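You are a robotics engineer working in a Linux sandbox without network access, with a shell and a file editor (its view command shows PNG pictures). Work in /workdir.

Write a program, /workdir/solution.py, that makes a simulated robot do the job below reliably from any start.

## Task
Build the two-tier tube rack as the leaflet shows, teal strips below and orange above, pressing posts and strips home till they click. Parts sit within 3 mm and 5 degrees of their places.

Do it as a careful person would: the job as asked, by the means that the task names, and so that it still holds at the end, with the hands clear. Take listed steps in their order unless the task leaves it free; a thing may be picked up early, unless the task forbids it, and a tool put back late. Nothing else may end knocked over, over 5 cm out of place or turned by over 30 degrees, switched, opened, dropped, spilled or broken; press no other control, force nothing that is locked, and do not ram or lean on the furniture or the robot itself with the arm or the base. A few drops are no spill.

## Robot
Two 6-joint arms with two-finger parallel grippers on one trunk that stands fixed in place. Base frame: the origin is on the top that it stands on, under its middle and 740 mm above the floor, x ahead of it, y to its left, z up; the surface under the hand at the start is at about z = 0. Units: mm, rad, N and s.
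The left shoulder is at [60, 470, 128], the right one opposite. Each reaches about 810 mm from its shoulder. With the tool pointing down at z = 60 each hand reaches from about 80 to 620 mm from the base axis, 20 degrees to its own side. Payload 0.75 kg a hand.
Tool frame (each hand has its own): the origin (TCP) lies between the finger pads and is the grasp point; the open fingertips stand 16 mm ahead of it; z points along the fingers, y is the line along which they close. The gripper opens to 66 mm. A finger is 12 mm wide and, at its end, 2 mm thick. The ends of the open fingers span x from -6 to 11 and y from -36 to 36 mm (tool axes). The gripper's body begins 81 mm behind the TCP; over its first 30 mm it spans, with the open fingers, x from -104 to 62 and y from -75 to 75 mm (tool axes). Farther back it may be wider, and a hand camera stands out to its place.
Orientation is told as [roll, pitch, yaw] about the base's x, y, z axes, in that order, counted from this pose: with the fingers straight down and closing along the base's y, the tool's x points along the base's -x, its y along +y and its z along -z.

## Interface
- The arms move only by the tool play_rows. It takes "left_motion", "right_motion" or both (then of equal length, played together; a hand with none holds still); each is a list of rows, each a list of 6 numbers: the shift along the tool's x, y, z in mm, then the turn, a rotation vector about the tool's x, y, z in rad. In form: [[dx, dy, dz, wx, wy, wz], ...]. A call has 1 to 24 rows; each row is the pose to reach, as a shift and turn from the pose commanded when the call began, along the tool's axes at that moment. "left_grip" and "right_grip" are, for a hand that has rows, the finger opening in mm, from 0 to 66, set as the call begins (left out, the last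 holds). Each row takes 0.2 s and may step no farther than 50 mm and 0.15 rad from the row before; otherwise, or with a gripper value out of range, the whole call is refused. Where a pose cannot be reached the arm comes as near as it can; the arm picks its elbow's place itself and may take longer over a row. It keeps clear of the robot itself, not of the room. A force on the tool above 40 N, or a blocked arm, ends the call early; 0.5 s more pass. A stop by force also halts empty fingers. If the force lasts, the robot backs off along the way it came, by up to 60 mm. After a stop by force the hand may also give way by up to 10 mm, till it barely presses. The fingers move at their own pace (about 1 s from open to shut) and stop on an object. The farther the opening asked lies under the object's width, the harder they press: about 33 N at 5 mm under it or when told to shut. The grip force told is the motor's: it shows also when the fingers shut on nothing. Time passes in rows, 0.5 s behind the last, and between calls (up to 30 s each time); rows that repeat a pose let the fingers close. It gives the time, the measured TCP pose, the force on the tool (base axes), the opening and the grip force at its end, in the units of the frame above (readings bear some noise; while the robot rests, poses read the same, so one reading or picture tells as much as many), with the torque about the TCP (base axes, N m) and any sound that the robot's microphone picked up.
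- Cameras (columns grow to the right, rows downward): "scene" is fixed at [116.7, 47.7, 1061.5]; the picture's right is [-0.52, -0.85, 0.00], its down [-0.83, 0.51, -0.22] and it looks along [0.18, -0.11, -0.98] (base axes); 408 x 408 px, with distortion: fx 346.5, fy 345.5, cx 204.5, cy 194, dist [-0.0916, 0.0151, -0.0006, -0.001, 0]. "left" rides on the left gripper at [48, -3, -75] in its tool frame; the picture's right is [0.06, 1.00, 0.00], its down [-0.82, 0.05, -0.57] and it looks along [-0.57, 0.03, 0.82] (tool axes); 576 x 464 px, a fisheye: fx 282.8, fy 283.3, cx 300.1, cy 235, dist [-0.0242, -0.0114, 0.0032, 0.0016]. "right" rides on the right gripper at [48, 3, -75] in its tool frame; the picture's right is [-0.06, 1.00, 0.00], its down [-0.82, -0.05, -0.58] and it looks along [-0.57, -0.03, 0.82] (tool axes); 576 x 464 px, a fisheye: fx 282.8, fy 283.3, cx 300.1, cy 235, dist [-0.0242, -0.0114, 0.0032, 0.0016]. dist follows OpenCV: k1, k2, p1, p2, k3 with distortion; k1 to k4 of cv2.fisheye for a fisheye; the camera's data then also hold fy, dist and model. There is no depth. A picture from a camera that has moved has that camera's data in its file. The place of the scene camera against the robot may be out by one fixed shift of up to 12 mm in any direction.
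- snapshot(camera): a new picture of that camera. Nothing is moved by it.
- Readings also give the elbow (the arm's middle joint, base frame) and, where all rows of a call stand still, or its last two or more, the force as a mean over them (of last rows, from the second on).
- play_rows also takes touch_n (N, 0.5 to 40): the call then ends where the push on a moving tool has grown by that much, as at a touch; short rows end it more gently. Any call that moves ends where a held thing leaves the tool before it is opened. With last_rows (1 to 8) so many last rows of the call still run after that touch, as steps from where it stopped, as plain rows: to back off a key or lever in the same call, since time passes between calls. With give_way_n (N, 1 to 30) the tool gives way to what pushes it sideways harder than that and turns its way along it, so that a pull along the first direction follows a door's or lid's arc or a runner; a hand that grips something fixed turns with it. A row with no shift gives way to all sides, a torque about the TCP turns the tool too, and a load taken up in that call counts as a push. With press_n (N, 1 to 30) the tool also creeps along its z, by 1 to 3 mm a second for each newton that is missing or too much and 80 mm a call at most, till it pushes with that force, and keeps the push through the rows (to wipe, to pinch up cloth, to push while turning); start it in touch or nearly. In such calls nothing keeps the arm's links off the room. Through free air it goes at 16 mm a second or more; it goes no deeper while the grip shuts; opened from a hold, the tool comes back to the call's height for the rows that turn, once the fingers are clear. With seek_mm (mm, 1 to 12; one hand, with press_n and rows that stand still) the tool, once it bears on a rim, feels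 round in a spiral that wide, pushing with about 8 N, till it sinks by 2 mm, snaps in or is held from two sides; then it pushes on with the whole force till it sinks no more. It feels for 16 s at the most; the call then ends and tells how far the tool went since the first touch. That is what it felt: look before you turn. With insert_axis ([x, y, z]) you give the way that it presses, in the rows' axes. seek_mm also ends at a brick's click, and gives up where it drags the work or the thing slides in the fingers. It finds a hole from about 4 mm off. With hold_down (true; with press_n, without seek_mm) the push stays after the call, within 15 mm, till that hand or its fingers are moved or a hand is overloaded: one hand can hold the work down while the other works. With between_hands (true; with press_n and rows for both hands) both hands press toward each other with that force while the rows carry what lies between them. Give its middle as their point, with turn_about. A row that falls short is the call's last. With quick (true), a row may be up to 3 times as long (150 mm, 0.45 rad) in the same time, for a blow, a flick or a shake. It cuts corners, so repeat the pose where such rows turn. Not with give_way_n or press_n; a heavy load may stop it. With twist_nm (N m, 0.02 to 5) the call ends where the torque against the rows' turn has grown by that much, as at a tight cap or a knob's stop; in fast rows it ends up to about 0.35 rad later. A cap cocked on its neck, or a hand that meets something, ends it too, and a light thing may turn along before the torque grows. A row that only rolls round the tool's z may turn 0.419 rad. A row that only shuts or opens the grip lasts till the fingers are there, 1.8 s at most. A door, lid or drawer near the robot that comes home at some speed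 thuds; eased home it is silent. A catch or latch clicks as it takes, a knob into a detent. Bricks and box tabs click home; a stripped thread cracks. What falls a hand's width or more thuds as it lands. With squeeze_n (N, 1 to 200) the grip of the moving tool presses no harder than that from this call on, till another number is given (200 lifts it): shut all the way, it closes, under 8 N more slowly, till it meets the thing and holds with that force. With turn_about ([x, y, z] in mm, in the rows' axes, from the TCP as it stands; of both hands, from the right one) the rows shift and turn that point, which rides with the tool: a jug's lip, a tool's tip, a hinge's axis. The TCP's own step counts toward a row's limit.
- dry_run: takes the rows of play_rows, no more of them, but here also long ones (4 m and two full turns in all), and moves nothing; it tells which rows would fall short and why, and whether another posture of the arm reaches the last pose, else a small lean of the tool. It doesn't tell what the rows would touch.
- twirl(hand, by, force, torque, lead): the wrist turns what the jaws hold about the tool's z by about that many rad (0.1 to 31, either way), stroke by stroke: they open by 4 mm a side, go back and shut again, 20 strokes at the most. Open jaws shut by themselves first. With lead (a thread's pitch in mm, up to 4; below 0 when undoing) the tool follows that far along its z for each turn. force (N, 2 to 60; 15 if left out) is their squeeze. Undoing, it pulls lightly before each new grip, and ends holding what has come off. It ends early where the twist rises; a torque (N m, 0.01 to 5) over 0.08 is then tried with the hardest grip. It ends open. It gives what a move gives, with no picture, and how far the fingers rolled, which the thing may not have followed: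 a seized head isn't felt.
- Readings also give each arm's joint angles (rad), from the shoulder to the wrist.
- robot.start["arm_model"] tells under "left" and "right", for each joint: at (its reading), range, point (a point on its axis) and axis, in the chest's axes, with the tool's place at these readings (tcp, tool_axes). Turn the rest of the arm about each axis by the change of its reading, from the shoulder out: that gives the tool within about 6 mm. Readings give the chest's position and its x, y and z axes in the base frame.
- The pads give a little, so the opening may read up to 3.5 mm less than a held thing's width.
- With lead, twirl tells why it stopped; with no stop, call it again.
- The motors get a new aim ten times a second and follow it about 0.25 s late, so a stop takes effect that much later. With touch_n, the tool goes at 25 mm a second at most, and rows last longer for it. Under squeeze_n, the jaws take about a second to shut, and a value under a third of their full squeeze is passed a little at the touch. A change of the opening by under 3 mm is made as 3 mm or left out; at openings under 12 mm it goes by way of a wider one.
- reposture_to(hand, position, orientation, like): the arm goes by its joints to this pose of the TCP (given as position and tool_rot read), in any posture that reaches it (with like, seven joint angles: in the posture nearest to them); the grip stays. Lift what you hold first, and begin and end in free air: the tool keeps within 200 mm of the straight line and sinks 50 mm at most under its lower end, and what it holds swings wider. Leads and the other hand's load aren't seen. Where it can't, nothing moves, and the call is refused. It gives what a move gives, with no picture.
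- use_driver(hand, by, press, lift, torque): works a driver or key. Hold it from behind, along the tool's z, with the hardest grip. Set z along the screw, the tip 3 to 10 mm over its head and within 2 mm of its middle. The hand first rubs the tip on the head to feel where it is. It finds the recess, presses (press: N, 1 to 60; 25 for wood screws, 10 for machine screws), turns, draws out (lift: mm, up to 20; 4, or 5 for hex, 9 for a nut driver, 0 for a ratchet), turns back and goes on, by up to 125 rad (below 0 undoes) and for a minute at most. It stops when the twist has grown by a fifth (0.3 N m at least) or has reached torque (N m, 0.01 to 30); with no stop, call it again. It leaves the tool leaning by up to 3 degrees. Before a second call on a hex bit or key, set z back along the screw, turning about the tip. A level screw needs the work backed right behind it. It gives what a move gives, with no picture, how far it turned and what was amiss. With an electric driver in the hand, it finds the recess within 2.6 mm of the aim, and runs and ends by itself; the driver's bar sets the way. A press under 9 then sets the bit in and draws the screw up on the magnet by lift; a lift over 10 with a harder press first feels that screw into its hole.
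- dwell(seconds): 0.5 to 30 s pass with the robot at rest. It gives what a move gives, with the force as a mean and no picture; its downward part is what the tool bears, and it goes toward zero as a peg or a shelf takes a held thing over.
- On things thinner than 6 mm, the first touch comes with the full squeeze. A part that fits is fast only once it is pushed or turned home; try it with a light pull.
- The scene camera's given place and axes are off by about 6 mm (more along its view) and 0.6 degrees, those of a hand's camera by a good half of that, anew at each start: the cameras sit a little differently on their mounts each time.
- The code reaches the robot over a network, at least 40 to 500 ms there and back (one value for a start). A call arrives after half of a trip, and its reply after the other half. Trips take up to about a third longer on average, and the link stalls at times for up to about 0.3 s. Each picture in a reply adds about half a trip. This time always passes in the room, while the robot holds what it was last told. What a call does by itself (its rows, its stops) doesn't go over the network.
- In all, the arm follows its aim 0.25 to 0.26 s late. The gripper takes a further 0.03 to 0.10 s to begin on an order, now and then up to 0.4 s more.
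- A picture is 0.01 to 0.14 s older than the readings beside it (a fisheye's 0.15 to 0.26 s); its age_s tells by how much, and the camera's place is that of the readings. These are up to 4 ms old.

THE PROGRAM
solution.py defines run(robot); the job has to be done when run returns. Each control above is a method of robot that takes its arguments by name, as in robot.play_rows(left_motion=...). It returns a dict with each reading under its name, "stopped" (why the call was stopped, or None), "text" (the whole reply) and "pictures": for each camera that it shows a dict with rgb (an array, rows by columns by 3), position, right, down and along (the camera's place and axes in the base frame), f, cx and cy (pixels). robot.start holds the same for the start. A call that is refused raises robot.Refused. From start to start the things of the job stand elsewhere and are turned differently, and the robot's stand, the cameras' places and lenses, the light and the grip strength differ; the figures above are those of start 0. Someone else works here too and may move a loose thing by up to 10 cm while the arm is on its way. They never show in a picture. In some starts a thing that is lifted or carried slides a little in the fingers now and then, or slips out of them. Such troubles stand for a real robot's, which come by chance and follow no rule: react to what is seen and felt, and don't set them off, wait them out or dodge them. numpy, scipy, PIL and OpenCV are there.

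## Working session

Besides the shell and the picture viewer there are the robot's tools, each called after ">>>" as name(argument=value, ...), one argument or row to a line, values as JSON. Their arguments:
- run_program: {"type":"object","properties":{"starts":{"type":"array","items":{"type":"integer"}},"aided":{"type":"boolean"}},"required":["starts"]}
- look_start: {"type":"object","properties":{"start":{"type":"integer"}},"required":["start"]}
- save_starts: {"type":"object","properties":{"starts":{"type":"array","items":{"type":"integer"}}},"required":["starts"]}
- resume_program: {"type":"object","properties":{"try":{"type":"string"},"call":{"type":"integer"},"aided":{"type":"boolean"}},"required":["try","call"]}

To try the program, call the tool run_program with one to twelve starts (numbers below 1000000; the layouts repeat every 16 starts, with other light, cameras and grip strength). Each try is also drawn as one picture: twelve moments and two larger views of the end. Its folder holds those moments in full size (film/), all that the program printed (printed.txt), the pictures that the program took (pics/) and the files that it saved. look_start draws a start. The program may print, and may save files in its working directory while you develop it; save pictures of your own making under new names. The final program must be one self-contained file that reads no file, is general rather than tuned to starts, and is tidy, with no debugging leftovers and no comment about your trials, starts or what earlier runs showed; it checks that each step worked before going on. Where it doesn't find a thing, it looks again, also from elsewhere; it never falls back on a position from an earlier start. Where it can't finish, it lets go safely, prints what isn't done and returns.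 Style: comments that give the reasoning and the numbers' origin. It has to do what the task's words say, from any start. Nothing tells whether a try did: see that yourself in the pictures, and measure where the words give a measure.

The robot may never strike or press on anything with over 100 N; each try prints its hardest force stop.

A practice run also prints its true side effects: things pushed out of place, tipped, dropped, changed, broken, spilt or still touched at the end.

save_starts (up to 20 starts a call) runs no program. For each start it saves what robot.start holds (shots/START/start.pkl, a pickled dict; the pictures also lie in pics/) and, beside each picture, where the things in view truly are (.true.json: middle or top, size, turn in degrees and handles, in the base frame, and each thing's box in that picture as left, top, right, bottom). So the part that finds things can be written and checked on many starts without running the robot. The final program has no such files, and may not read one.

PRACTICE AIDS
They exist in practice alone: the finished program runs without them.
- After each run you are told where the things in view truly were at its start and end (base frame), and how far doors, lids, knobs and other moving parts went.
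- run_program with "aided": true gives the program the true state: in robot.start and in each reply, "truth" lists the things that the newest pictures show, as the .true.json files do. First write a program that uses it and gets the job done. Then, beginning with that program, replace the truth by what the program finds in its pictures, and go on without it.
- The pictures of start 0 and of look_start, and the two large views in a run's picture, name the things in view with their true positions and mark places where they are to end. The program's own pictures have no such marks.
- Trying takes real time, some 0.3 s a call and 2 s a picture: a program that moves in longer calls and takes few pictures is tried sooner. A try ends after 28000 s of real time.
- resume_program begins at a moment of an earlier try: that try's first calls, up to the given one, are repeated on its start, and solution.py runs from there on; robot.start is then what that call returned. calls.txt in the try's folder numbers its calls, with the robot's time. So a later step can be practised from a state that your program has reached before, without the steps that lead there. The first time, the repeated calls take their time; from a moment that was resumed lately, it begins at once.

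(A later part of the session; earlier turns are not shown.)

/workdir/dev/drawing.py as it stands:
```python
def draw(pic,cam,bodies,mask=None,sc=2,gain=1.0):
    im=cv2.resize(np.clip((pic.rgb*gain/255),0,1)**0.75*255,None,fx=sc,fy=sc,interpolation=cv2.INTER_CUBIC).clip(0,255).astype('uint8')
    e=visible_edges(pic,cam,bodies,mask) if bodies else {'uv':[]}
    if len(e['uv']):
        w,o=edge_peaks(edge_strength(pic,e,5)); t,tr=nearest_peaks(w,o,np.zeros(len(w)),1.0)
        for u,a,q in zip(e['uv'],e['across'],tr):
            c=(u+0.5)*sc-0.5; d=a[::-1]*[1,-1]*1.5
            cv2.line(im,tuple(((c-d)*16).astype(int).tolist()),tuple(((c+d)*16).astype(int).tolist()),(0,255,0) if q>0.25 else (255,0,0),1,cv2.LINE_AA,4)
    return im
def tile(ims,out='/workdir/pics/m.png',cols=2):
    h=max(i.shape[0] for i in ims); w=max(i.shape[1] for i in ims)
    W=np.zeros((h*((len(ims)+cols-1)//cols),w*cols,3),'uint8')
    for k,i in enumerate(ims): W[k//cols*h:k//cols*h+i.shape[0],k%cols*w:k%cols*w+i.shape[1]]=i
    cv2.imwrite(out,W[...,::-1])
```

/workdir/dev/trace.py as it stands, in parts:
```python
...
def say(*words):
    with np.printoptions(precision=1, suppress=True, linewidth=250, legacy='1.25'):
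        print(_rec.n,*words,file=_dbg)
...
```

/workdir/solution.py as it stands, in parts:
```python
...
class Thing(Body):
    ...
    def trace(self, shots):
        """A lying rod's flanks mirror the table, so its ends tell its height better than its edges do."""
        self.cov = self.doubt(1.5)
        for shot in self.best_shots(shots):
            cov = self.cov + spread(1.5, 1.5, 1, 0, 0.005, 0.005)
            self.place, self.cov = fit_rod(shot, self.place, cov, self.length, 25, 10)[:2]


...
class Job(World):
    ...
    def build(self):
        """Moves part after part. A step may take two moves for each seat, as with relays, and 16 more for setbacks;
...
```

```bash
cd /workdir && ls runs/026_start87 | grep -v fit0 | head -30; ls runs/026_start87/film
```

```text
calls.txt
debug.txt
film
film.png
log.pkl
pics
printed.txt
solution.py
state0.pkl
state1.pkl
state2.pkl
state3.pkl
state4.pkl
state5.pkl
state6.pkl
00_0s.png
01_77s.png
02_163s.png
03_300s.png
04_439s.png
05_683s.png
06_796s.png
07_975s.png
08_1134s.png
09_1425s.png
10_1575s.png
11_1727s.png
```

View /workdir/runs/026_start87/film.png

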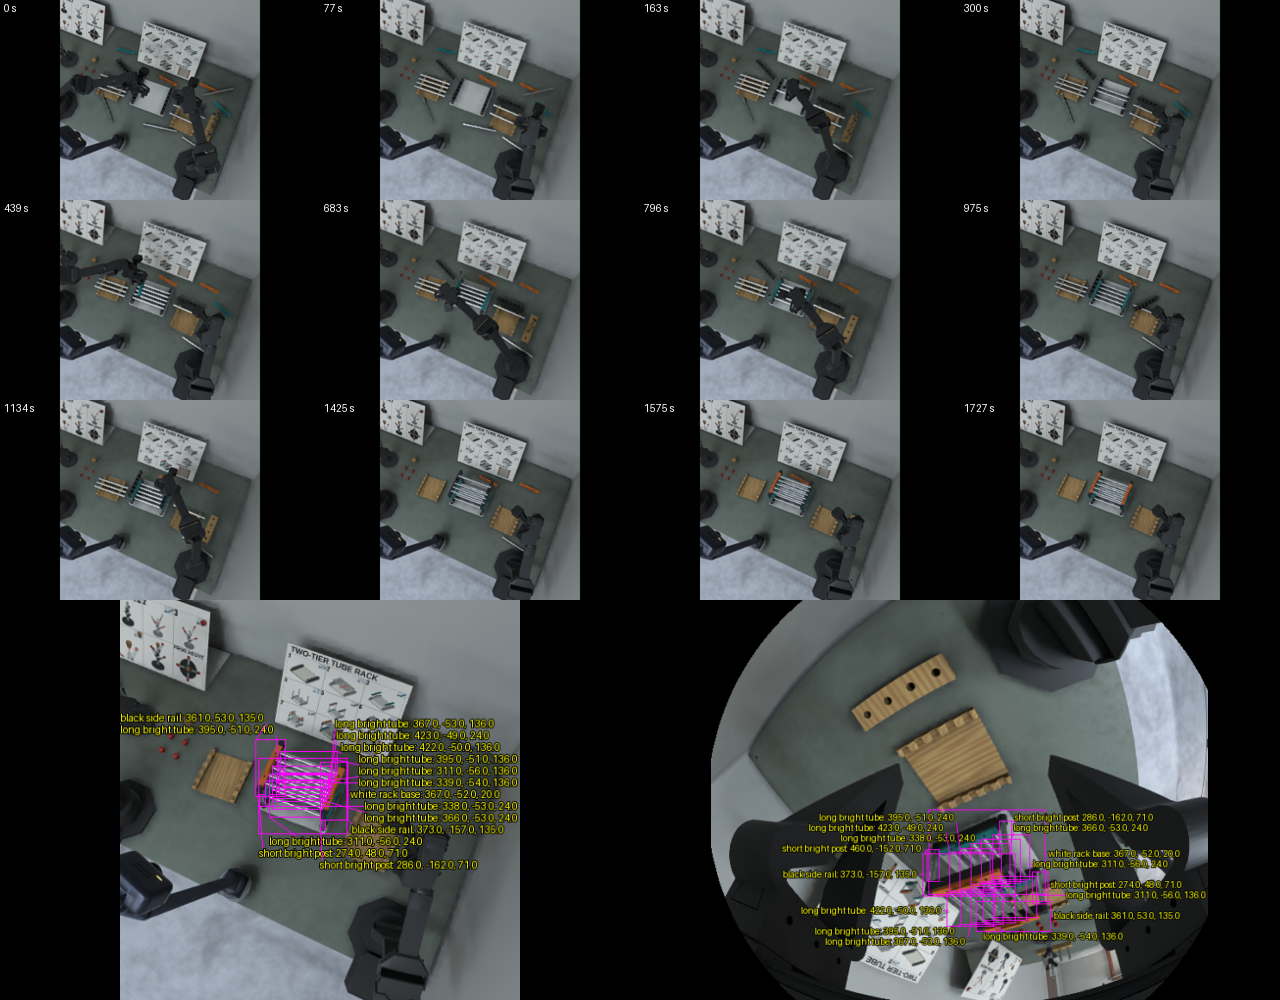

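```bash
cd /workdir && cat > dev/build.py <<'EOF'
import sys,glob,argparse,ast
# python3 dev/build.py [--final] [--last STEP] [--resume RUN STEP] [extra files] -> solution.py
a=argparse.ArgumentParser(); a.add_argument('extra',nargs='*'); a.add_argument('--last',type=int,default=99); a.add_argument('--resume',nargs=2); a.add_argument('--final',action='store_true'); a.add_argument('-o',default='/workdir/solution.py'); a=a.parse_args()
s=''.join(open(p).read() for p in sorted(glob.glob('/workdir/src/*.py'))+a.extra)
if a.final:
    lines=s.split('\n'); drop={i for i,l in enumerate(lines) if l.endswith('#dev')}
    for n in ast.walk(ast.parse(s)):
        if isinstance(n,ast.Expr) and isinstance(n.value,ast.Call) and getattr(n.value.func,'id',None)=='say':
            drop|=set(range(n.lineno-1,n.end_lineno))
    s='\n'.join(l for i,l in enumerate(lines) if i not in drop)
    assert 'say(' not in s and 'checkpoint' not in s
else:
    s+=open('/workdir/dev/trace.py').read()+f"_LAST={a.last}\n_RESUME={(a.resume[0],int(a.resume[1])) if a.resume else None}\n"
open(a.o,'w').write(s); compile(s,'solution.py','exec')
EOF
cat dev/env.py | head -30; cat dev/edit.py; python3 -c "import pyflakes" ; python3 -c "import pycodestyle"; python3 --version; grep -v "say(" src/*.py -h | awk '{l=length($0); if(l>120)a++; if(l>125)b++; if(l>130)c++} END{print a,b,c}'
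```

```text
import glob,pickle,sys,json,time
for _f in sorted(glob.glob('/workdir/src/*.py')): exec(compile(open(_f).read(),_f,'exec'))
np.set_printoptions(precision=2,suppress=True,linewidth=170)
exec(open('/workdir/dev/drawing.py').read())
def load_log(run):
    L=[]
    with open(run+'/log.pkl','rb') as f:
        while True:
            try: L.append(pickle.load(f))
            except Exception: break
    return L
def unpack(p):
    p=dict(p); p['rgb']=cv2.imdecode(p['rgb'],1); return p
class _U(pickle.Unpickler):
    def persistent_load(s,n): return None if n=='robot' else globals()[n]
def load_state(run,k): return _U(open(f'/workdir/runs/{run}/state{k}.pkl','rb')).load()[0]
from PIL import Image
def edit(p,*pairs):
    p='/workdir/src/'+p; s=open(p).read()
    for a,b in pairs:
        key=a[0] if isinstance(a,tuple) else a
        if s.count(key)!=1: print('!!! NOT APPLIED',p,repr(key[:70]),s.count(key)); continue
        if isinstance(a,tuple):
            i=s.index(a[0]); j=s.index(a[1],i) if a[1] else len(s); s=s[:i]+b+s[j:]
        else: s=s.replace(a,b)
    open(p,'w').write(s)
Python 3.13.15
62 22 6Traceback (most recent call last):
  File "<string>", line 1, in <module>
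    import pyflakes
ModuleNotFoundError: No module named 'pyflakes'
Traceback (most recent call last):
  File "<string>", line 1, in <module>
    import pycodestyle
ModuleNotFoundError: No module named 'pycodestyle'
```

```bash
cd /workdir && awk 'length($0)>120 && $0 !~ /say\(/ {print FILENAME":"FNR":"$0}' src/*.py | sed 's/^src\///'
```

```text
c_shapes.py:131:    """The ways in which a part may lie where it would lie upright at this place: (roll, place, cross-section's corners)."""
d_arm.py:48:    elbow = np.arccos(np.clip((x * x + y * y + z * z - UPPER_ARM ** 2 - FOREARM ** 2) / (2 * UPPER_ARM * FOREARM), -1, 1))
d_arm.py:53:    return np.stack([waist, lean, elbow, np.arctan2(M[..., 1, 2], M[..., 0, 2]), np.arccos(np.clip(M[..., 2, 2], -1, 1)),
d_arm.py:211:            self.command = np.clip(self.joints(shifted(self.true_pose(), rise * Z)) - self.play[:, 0], COMMAND_LOW, COMMAND_HIGH)
d_arm.py:346:        """The camera sits several mm off its stated place; the picture that shows the fingers best tells by how much."""
e_find.py:26:        r += 0.2 * ramp(r - np.log(263), -0.06, -0.01) * ramp(r - b, 0.3, 0.6)       # a burnt-out red is redder than it reads
e_find.py:126:                         ramp(np.abs(redder), 0.12, 0.25), ramp(np.abs(lighter), 0.15, 0.35) * ramp(blue, -0.03, 0.01)], axis=0)
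e_find.py:142:    return (box_mean(1.3 * evidence - 0.3 * valid, length, 6) - 0.2 * overrun).astype(np.float32), box_mean(valid, length, 6)
e_find.py:166:    """For each way in which a strip or rail may rest near this place: the area (mm2) by which its outline covers more of
e_find.py:177:        eye, points = (apply(inverse(way @ local), p) for p in (shot.camera[:3, 3], apply(place, ground[12:-12, 12:-12])))
e_find.py:179:        areas = np.array([cv2.matchTemplate(image.astype(np.float32), outline.astype(np.float32), cv2.TM_CCORR) for image in images])
e_find.py:230:    """Joins a rod's measurements with what was known: its place, covariance, the share that shows, and the ends seen."""
e_find.py:251:    wall, ribs, tube = [shot.laid_out(apply(seat, (grid_of(x, y, [z]) * [k, 1, 1]).reshape(len(y), -1, 3))) for x, y, z in (
e_find.py:308:    a, b = (line[i] + (eye - line[i]) * (CELL * row - 10) / (eye[2] - 10) for i, row in zip((0, -1), ends[fits.argmax()]))
f_plan.py:87:             for k in (1, -1) for x, dx in ((-1.6, -0.41), (3.3, -0.05), (8.3, 0.31)) for y, dy in ((0, 0.1), (1.7, 0.42))]
f_plan.py:112:    """The robot keeps its hand, as the readings place it, out of a cylinder round the arm's foot (sized by dry runs)."""
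f_plan.py:138:    """The tool in a part's axes: leaning by `tilt`, the fingers' middle line meets (along, 0, height) `depth` behind the tips."""
f_plan.py:147:        yield grasp(np.pi / 2 - lean, 20 - POST_LENGTH / 2, depth), ((lean - 0.15) / 0.5) ** 2 + 3 * (depth < 5), 12, 26, True
f_plan.py:157:                yield grasp(tilt, along, (under - corner) / np.cos(tilt)), lean + (along / 32) ** 2 + shallow, 12, 24, True
f_plan.py:163:            # By the rib, with an opening of less than the whole width: the tips come to rest on the shoulders beside it.
f_plan.py:232:    """Grasps for a bar that rests on any side, the fingertips reaching down to its x axis; and what speaks against them."""
f_plan.py:234:    return (np.array([pose(rotation=rot_z(turn)) @ grasp(tilt, along, 0, 5 * abs(np.sin(tilt))) for along, tilt, turn in ways]),
f_plan.py:239:    """The ways to turn a part over its lower edge on the side k. A strip is pushed there by its upper side, with the fingers
f_plan.py:240:    shut and leaning back, for they flare. A rail would only slide: it is pinched by a pin, and the hand turns with it."""
f_plan.py:247:            hands = [rot_x(k * lean) @ rot_z(turn) @ DOWN for lean in (0.5, 0.35, 0.65) for turn in (np.pi / 2, -np.pi / 2)]
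f_plan.py:252:        steps = [(-8 * k * Y, np.eye(3))] + [(2.5 * self.pinched * angle * Z, rot_x(-k * angle)) for angle in np.linspace(0, sweep, 8)]
f_plan.py:253:        self.ways = np.array([[pose(pivot + shift + turn @ (touch - pivot), turn @ R if self.pinched else R) @ pose(-FINGERTIPS[0])
f_plan.py:259:        costs = pose_costs(arm, place @ self.ways.reshape(-1, 4, 4), self.opening, relief, 20).reshape(len(self.ways), -1).max(1)
f_plan.py:313:    tools[:, :3, 3] = points.mean(0) - np.einsum("nij,nj->ni", tools[:, :3, :3], sight * ranges[:, None] + arm.mount[:3, 3])
f_plan.py:323:    cost = (14 * (1 - shown.mean(1)) + np.abs(q - near) @ [3, 2, 2, 2.5, 2.5, 1.5] + 2 * ranges / distance + 0.3 * strain(arm, q)
g_world.py:85:        """Beside its own shoulder, out of the other arm's way and above everything; its camera faces the table's middle."""
g_world.py:119:        q = vantage(arm, points, arm.q if near is None else near, self.relief(), carried, opening, self.rng, distance, aim)
g_world.py:135:        return [Body(body.pieces, body.place, traced=False) for body in self.rack_bodies() + self.loose if body is not without]
g_world.py:169:            [shot.colours(shot.pixels(apply(inverse(shot.camera), spots))[None])[0, shot.shows(spots)] for shot in shots]))
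g_world.py:220:        if not (self.find_rack(self.look_around(spot)) or any(self.find_rack(self.sweep(arm, 1.0)) for arm in self.arms)):
g_world.py:235:        shots = [SceneShot(self.robot.snapshot(camera="scene")["pictures"]["scene"])] + [arm.snapshot() for arm in self.arms]
g_world.py:243:        """A part that has been in the hand shows as a change in the pictures; failing that, it is sought where it was last."""
g_world.py:261:            change.leave_out(Thing(kind, lost.source).line(30) + 10 * Z * (kind not in RODS), 28 if kind == "rail" else 19)
g_world.py:287:        """Lists the parts of these kinds that the pictures show; while some are lacking, doubtful ones get a closer look."""
g_world.py:295:        """Adds the parts that clearly show to the loose ones, as far as any are lacking. Gives the rest, likeliest first."""
g_world.py:334:        areas = [max(match_outlines(shot, kind, place), key=lambda match: match[0]) for shot in thing.best_shots(shots)[:2]]
h_job.py:33:        plans = [[Plan(thing, start, end, seat) for end, seat in zip(ends, seats)] for thing, start in zip(things, starts)]
h_job.py:37:            i, j = max(pairs, key=lambda p: np.linalg.norm((rack @ seats[p[1]])[:3, 3] - plans[p[0]][p[1]].arm.shoulder))
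h_job.py:54:                now, later = (holds(self.arms, kind, thing.place, self.relief(thing, finished)) for finished in (False, True))
h_job.py:104:            fits = [fit_rod(shot, place, cov, thing.length, 25 if afresh else 14, 10 if afresh else 7) for place in places]
h_job.py:113:                trial.cov = align(shot, shot.camera, np.zeros((6, 6)), [trial] + self.scenery(thing), shot.mask, 3)[1][6:12, 6:12]
h_job.py:116:            place, there = trial.place, share > 0.35 or trial.seen > 11 and trial.support > (0.33 if thing.standing else 0.45)
h_job.py:152:            shot = self.look(arm, thing.line(5), arm.joints(plan.source @ plan.grasp), 200, 30 * (0.3 * k * thing.place[:3, 1] - Z))
h_job.py:166:        if cost > 6 and self.carry_off(thing, shifted(thing.place, 4 * Z), 2 * corners[:, 1].max() + 14, min(cost, TIGHTEST),
h_job.py:204:                costs = first + pose_costs(arm, shifted(spot, 6 * Z) @ grasps, opening, relief, LIFT) + drawback(arm, spot)
h_job.py:228:        ends = holds(self.arms, thing.kind, self.calibration.rack @ dict(STEPS)[thing.kind][0], self.relief(thing), seated=True)
h_job.py:237:        if not any(self.carry_off(thing, line, width + spare, limit, drawback) for spare, limit in ((32, 12), (15, TIGHTEST + 6))):
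h_job.py:269:        if np.abs(miss / [3.2, 3.2, 7 if kind == "rail" else 3.2]).max() > 1:      # a rail is tall enough to be held higher
h_job.py:307:            costs = pose_costs(arm, tools, arm.opening + 11.5, self.relief(), LIFT) + np.abs(arm.joints(tools) - arm.q).sum(1)
h_job.py:332:        fits = [Body(load.pieces, inverse(arm.mount) @ load.place, load.cov + more, carried=True) for more in (creep, slide)]
h_job.py:337:        slid |= load.kind == "post" and fits[1].support > fits[0].support + 0.17 and fits[1].evidence > 0.9 * fits[0].evidence
h_job.py:383:        """Tries the part on its pins, socket or posts in a spiral of light touches, and presses it home once it sinks."""
h_job.py:402:            if kind == "post" and 0.45 < height / entry < 0.82:     # wedged in its socket by the arc: a light, straight push
h_job.py:414:        kind, point, home = arm.load.kind, apply(arm.load.place, keys).mean(0), apply(self.calibration.rack @ target, keys).mean(0)
h_job.py:424:        """In a weak grip a post slides before it clicks. It is left in its socket, and the shut fingers press on its top."""
h_job.py:510:                votes[part, k] += {True: 1, None: 0, False: -1}[pocket_filled(shot, self.calibration.rack @ part.place, k)]
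h_job.py:561:            seats = [seat for seat in seats if not any(np.allclose(part.place[:3, 3], seat[:3, 3]) for part in self.built)]
```

```bash
cd /workdir && cat dev/replay2.py; ls dev; cat dev/x_slip.py
```

```text
# python3 dev/replay2.py RUN : replays a run with its own solution.py (harness too), saves the cases of tumbled parts and of changes
import sys,os,pickle,copy,numpy as np,cv2
exec(open('/workdir/dev/replay.py').read().split("src=open")[0])
src=open(run_dir+'/solution.py').read().split('# ---- development only: record all calls')[0]
G={'__name__':'sol'}; os.chdir(run_dir); exec(compile(src,'sol','exec'),G)
G['say']=lambda *a:None
fake=Fake(); rests=[]; changes=[]; jobs=[]
def dump(s):
    return dict(n=s.n,camera=s.camera.copy(),cov=s.cov.copy(),mask=s.mask.copy(),white=np.array(s.arm.white if hasattr(s,'arm') else s.white),pic=list(L[s.n][2]['pictures'].values())[0],truth=L[s.n][2].get('truth'))
_p=G['Picture'].__init__
def pinit(s,*a,**k): _p(s,*a,**k); s.n=fake.n
G['Picture'].__init__=pinit
_w=G['World'].__init__
def winit(s,*a): _w(s,*a); jobs.append(s)
G['World'].__init__=winit
def scene(job): return dict(rack=job.calibration.rack,loose=[(t.kind,t.place.copy()) for t in job.loose],built=[(t.kind,t.place.copy()) for t in job.built])
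_m=G['match_outlines']
def mo(shot,kind,place):
    if sys._getframe(1).f_code.co_name not in ('examine','<listcomp>'): rests.append(dict(dump(shot),kind=kind,place=place.copy(),run=sys.argv[1],**scene(jobs[0])))
    return _m(shot,kind,place)
G['match_outlines']=mo
if 'Change' in G:
    _c=G['Change'].__init__; cur=[]
    def cinit(s,b,a,line,*r): cur.append((dump(b),dump(a))); _c(s,b,a,line,*r)
    G['Change'].__init__=cinit
    _f=G['World'].find_again
    def fa(job,lost,before):
        cur.clear(); c=dict(run=sys.argv[1],n=fake.n,kind=lost.kind,source=lost.source.copy(),place=lost.place.copy(),qs=[a.q for a in job.arms],fixed=job.fixed.astype(np.int16),**scene(job))
        changes.append(c)
        try: _f(job,lost,before)
        finally: c['pairs']=cur[:3]
    G['World'].find_again=fa
cv2.setNumThreads(1)
try: G['run'](fake)
except End as e: print('end at',e,'of',len(L))
print(sys.argv[1],len(rests),len(changes),fake.n,len(L))
pickle.dump((rests,changes),open(run_dir+'/cases2.pkl','wb'))
a1.py
a2.py
a3.py
a4.py
a5.py
a6.py
an1.py
an2.py
ba0.py
ba1.py
ba2.py
ba3.py
basic.py
build.py
cache.py
cal1.py
cal2.py
cams0.pkl
cams1.pkl
cams2.pkl
cams3.pkl
cases.py
clicks.py
d1.py
d2.py
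d3.py
dist.py
drawing.py
drops.py
edit.py
env.py
f1.py
f2.py
f3.py
fing26.pkl
fit.py
geo.py
geo10.pkl
joints.py
kin.py
lay.py
mont.py
ortho.py
p1.py
p2.py
pic.py
replay.out
replay.py
replay2.py
rest.pkl
rod.py
s1.py
s2.py
shapes.py
slips.py
snaps.py
sum.sh
t1.py
t10.py
t2.py
t3.py
t4.py
t5.py
t6.py
t7.py
t8.py
t9.py
t_base.py
t_change.py
t_rest.py
touch2.py
touches.py
trace.py
tt.py
v1.py
v10.py
v11.py
v12.py
v13.py
v14.py
v15.py
v16.py
v17.py
v2.py
v3.py
v4.py
v5.py
v6.py
v7.py
v8.py
v9.py
vis.py
wpic.py
x1.py
x2.py
x3.py
x4.py
x5.py
x_drop.py
x_slip.py
x_top.py


# ---- development only: lets go of a carried part at a random moment, to practise the recovery
_xr = np.random.default_rng(7)
_P_DROP = {"tube": 0.25, "post": 0.35, "rail": 0.55, "teal strip": 0.5, "orange strip": 0.5}
_armed = {}
_take = Job.take
def take(self, plan):
    global _xr
    plan = _take(self, plan)
    _armed.clear()
    _xr = np.random.default_rng(int(abs(plan.source[0, 3]) * 1000))
    if _xr.random() < _P_DROP[plan.thing.kind]:
        _armed[plan.arm.side] = _xr.choice([0, 1, 2], p=[0.25, 0.55, 0.2])
    return plan
Job.take = take
_send = Arm.send
def send(self, commands, grip=None, **options):
    if self.load and self.side in _armed:
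        _armed[self.side] -= 1
        if _armed[self.side] < 0:
            del _armed[self.side]
            k = _xr.integers(min(2, len(commands)), len(commands) + 1)
            _send(self, commands[:k])
            load, self.load = self.load, None
            T = self.true_pose() @ load.place
            say("DROP", load.kind, T[:3, 3].round(), "rack", apply(inverse(self.calibration.rack), T[:3, 3]).round())
            _send(self, [self.command] * 2, min(self.opening + 14, 66))
            _send(self, [self.command] * 4, 0)
            self.load = load
            raise Setback("the part has slipped out of the fingers")
    return _send(self, commands, grip, **options)
Arm.send = send
```

```bash
cd /workdir && cat dev/replay.py
```

```text
# python3 dev/replay.py RUN : replays a run with its own solution.py and saves the vision cases
import sys,os,pickle,copy,tempfile,numpy as np,cv2
run_dir=os.path.abspath('/workdir/runs/'+sys.argv[1])
L=[]
with open(run_dir+'/log.pkl','rb') as f:
    while True:
        try: L.append(pickle.load(f))
        except Exception: break
def unpack(r):
    r=dict(r)
    if r.get('pictures'): r['pictures']={k:dict(v,rgb=cv2.imdecode(v['rgb'],1)) for k,v in r['pictures'].items()}
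    return r
class Refused(Exception): pass
class End(BaseException): pass
class Fake:
    Refused=Refused
    def __init__(s): s.start=unpack(L[0][2]); s.n=0
    def __getattr__(s,name):
        def call(**kw):
            s.n+=1
            if s.n>=len(L) or L[s.n][0]!=name: raise End(f'{s.n} {name}')
            return unpack(L[s.n][2])
        return call
src=open(run_dir+'/solution.py').read().split('# ---- development only')[0]
G={'__name__':'sol'}; exec(compile(src,'sol','exec'),G)
G['say']=lambda *a:None
fake=Fake(); cases=[]
def common(job,shot):
    arm=shot.arm
    n=fake.n
    while L[n][0]!='snapshot': n-=1
    return dict(run=sys.argv[1],n=n,side=arm.side,camera=shot.camera.copy(),cov=shot.cov.copy(),mount=arm.mount.copy(),opening=arm.opening,white=arm.white.copy(),tool=arm.true_pose(),
        rack=job.calibration.rack,loose=[(t.kind,t.place.copy()) for t in job.loose],built=[(t.kind,t.place.copy()) for t in job.built],truth=L[n][2].get('truth'),pic=L[n][2]['pictures'][arm.side])
J=G['Job']
_r,_s=J.refit,J.sight_load
def refit(job,thing,shot,*a,**k):
    c=common(job,shot); c.update(what='refit',kind=thing.kind,place=thing.place.copy(),index=job.loose.index(thing),args=a,ok=False); cases.append(c)
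    x=_r(job,thing,shot,*a,**k); c.update(ok=True,after=thing.place.copy()); return x
def sight_load(job,arm,shot):
    c=common(job,shot); c.update(what='load',kind=arm.load.kind,place=arm.load.place.copy(),lcov=arm.load.cov.copy(),lid=id(arm.load)); cases.append(c); keep.append(arm.load)
    x=_s(job,arm,shot); c.update(after=arm.load.place.copy()); return x
keep=[]
_k=J.sight_rack
def sight_rack(job,shot,others=(),least=50):
    x=_k(job,shot,others,least)
    if job.built or others:
        c=common(job,shot); c.update(what='rack',kind=others[0].kind if others else None,ok=x,loaded=shot.arm.load and shot.arm.load.kind,least=least,place=others[0].place.copy() if others else None); cases.append(c)
    return x
J.sight_rack=sight_rack
J.refit,J.sight_load=refit,sight_load
cv2.setNumThreads(1)
try: G['run'](fake)
except End as e: print('end at',e,'of',len(L))
print(sys.argv[1],len(cases),fake.n,len(L))
pickle.dump(cases,open(run_dir+'/cases.pkl','wb'))
```

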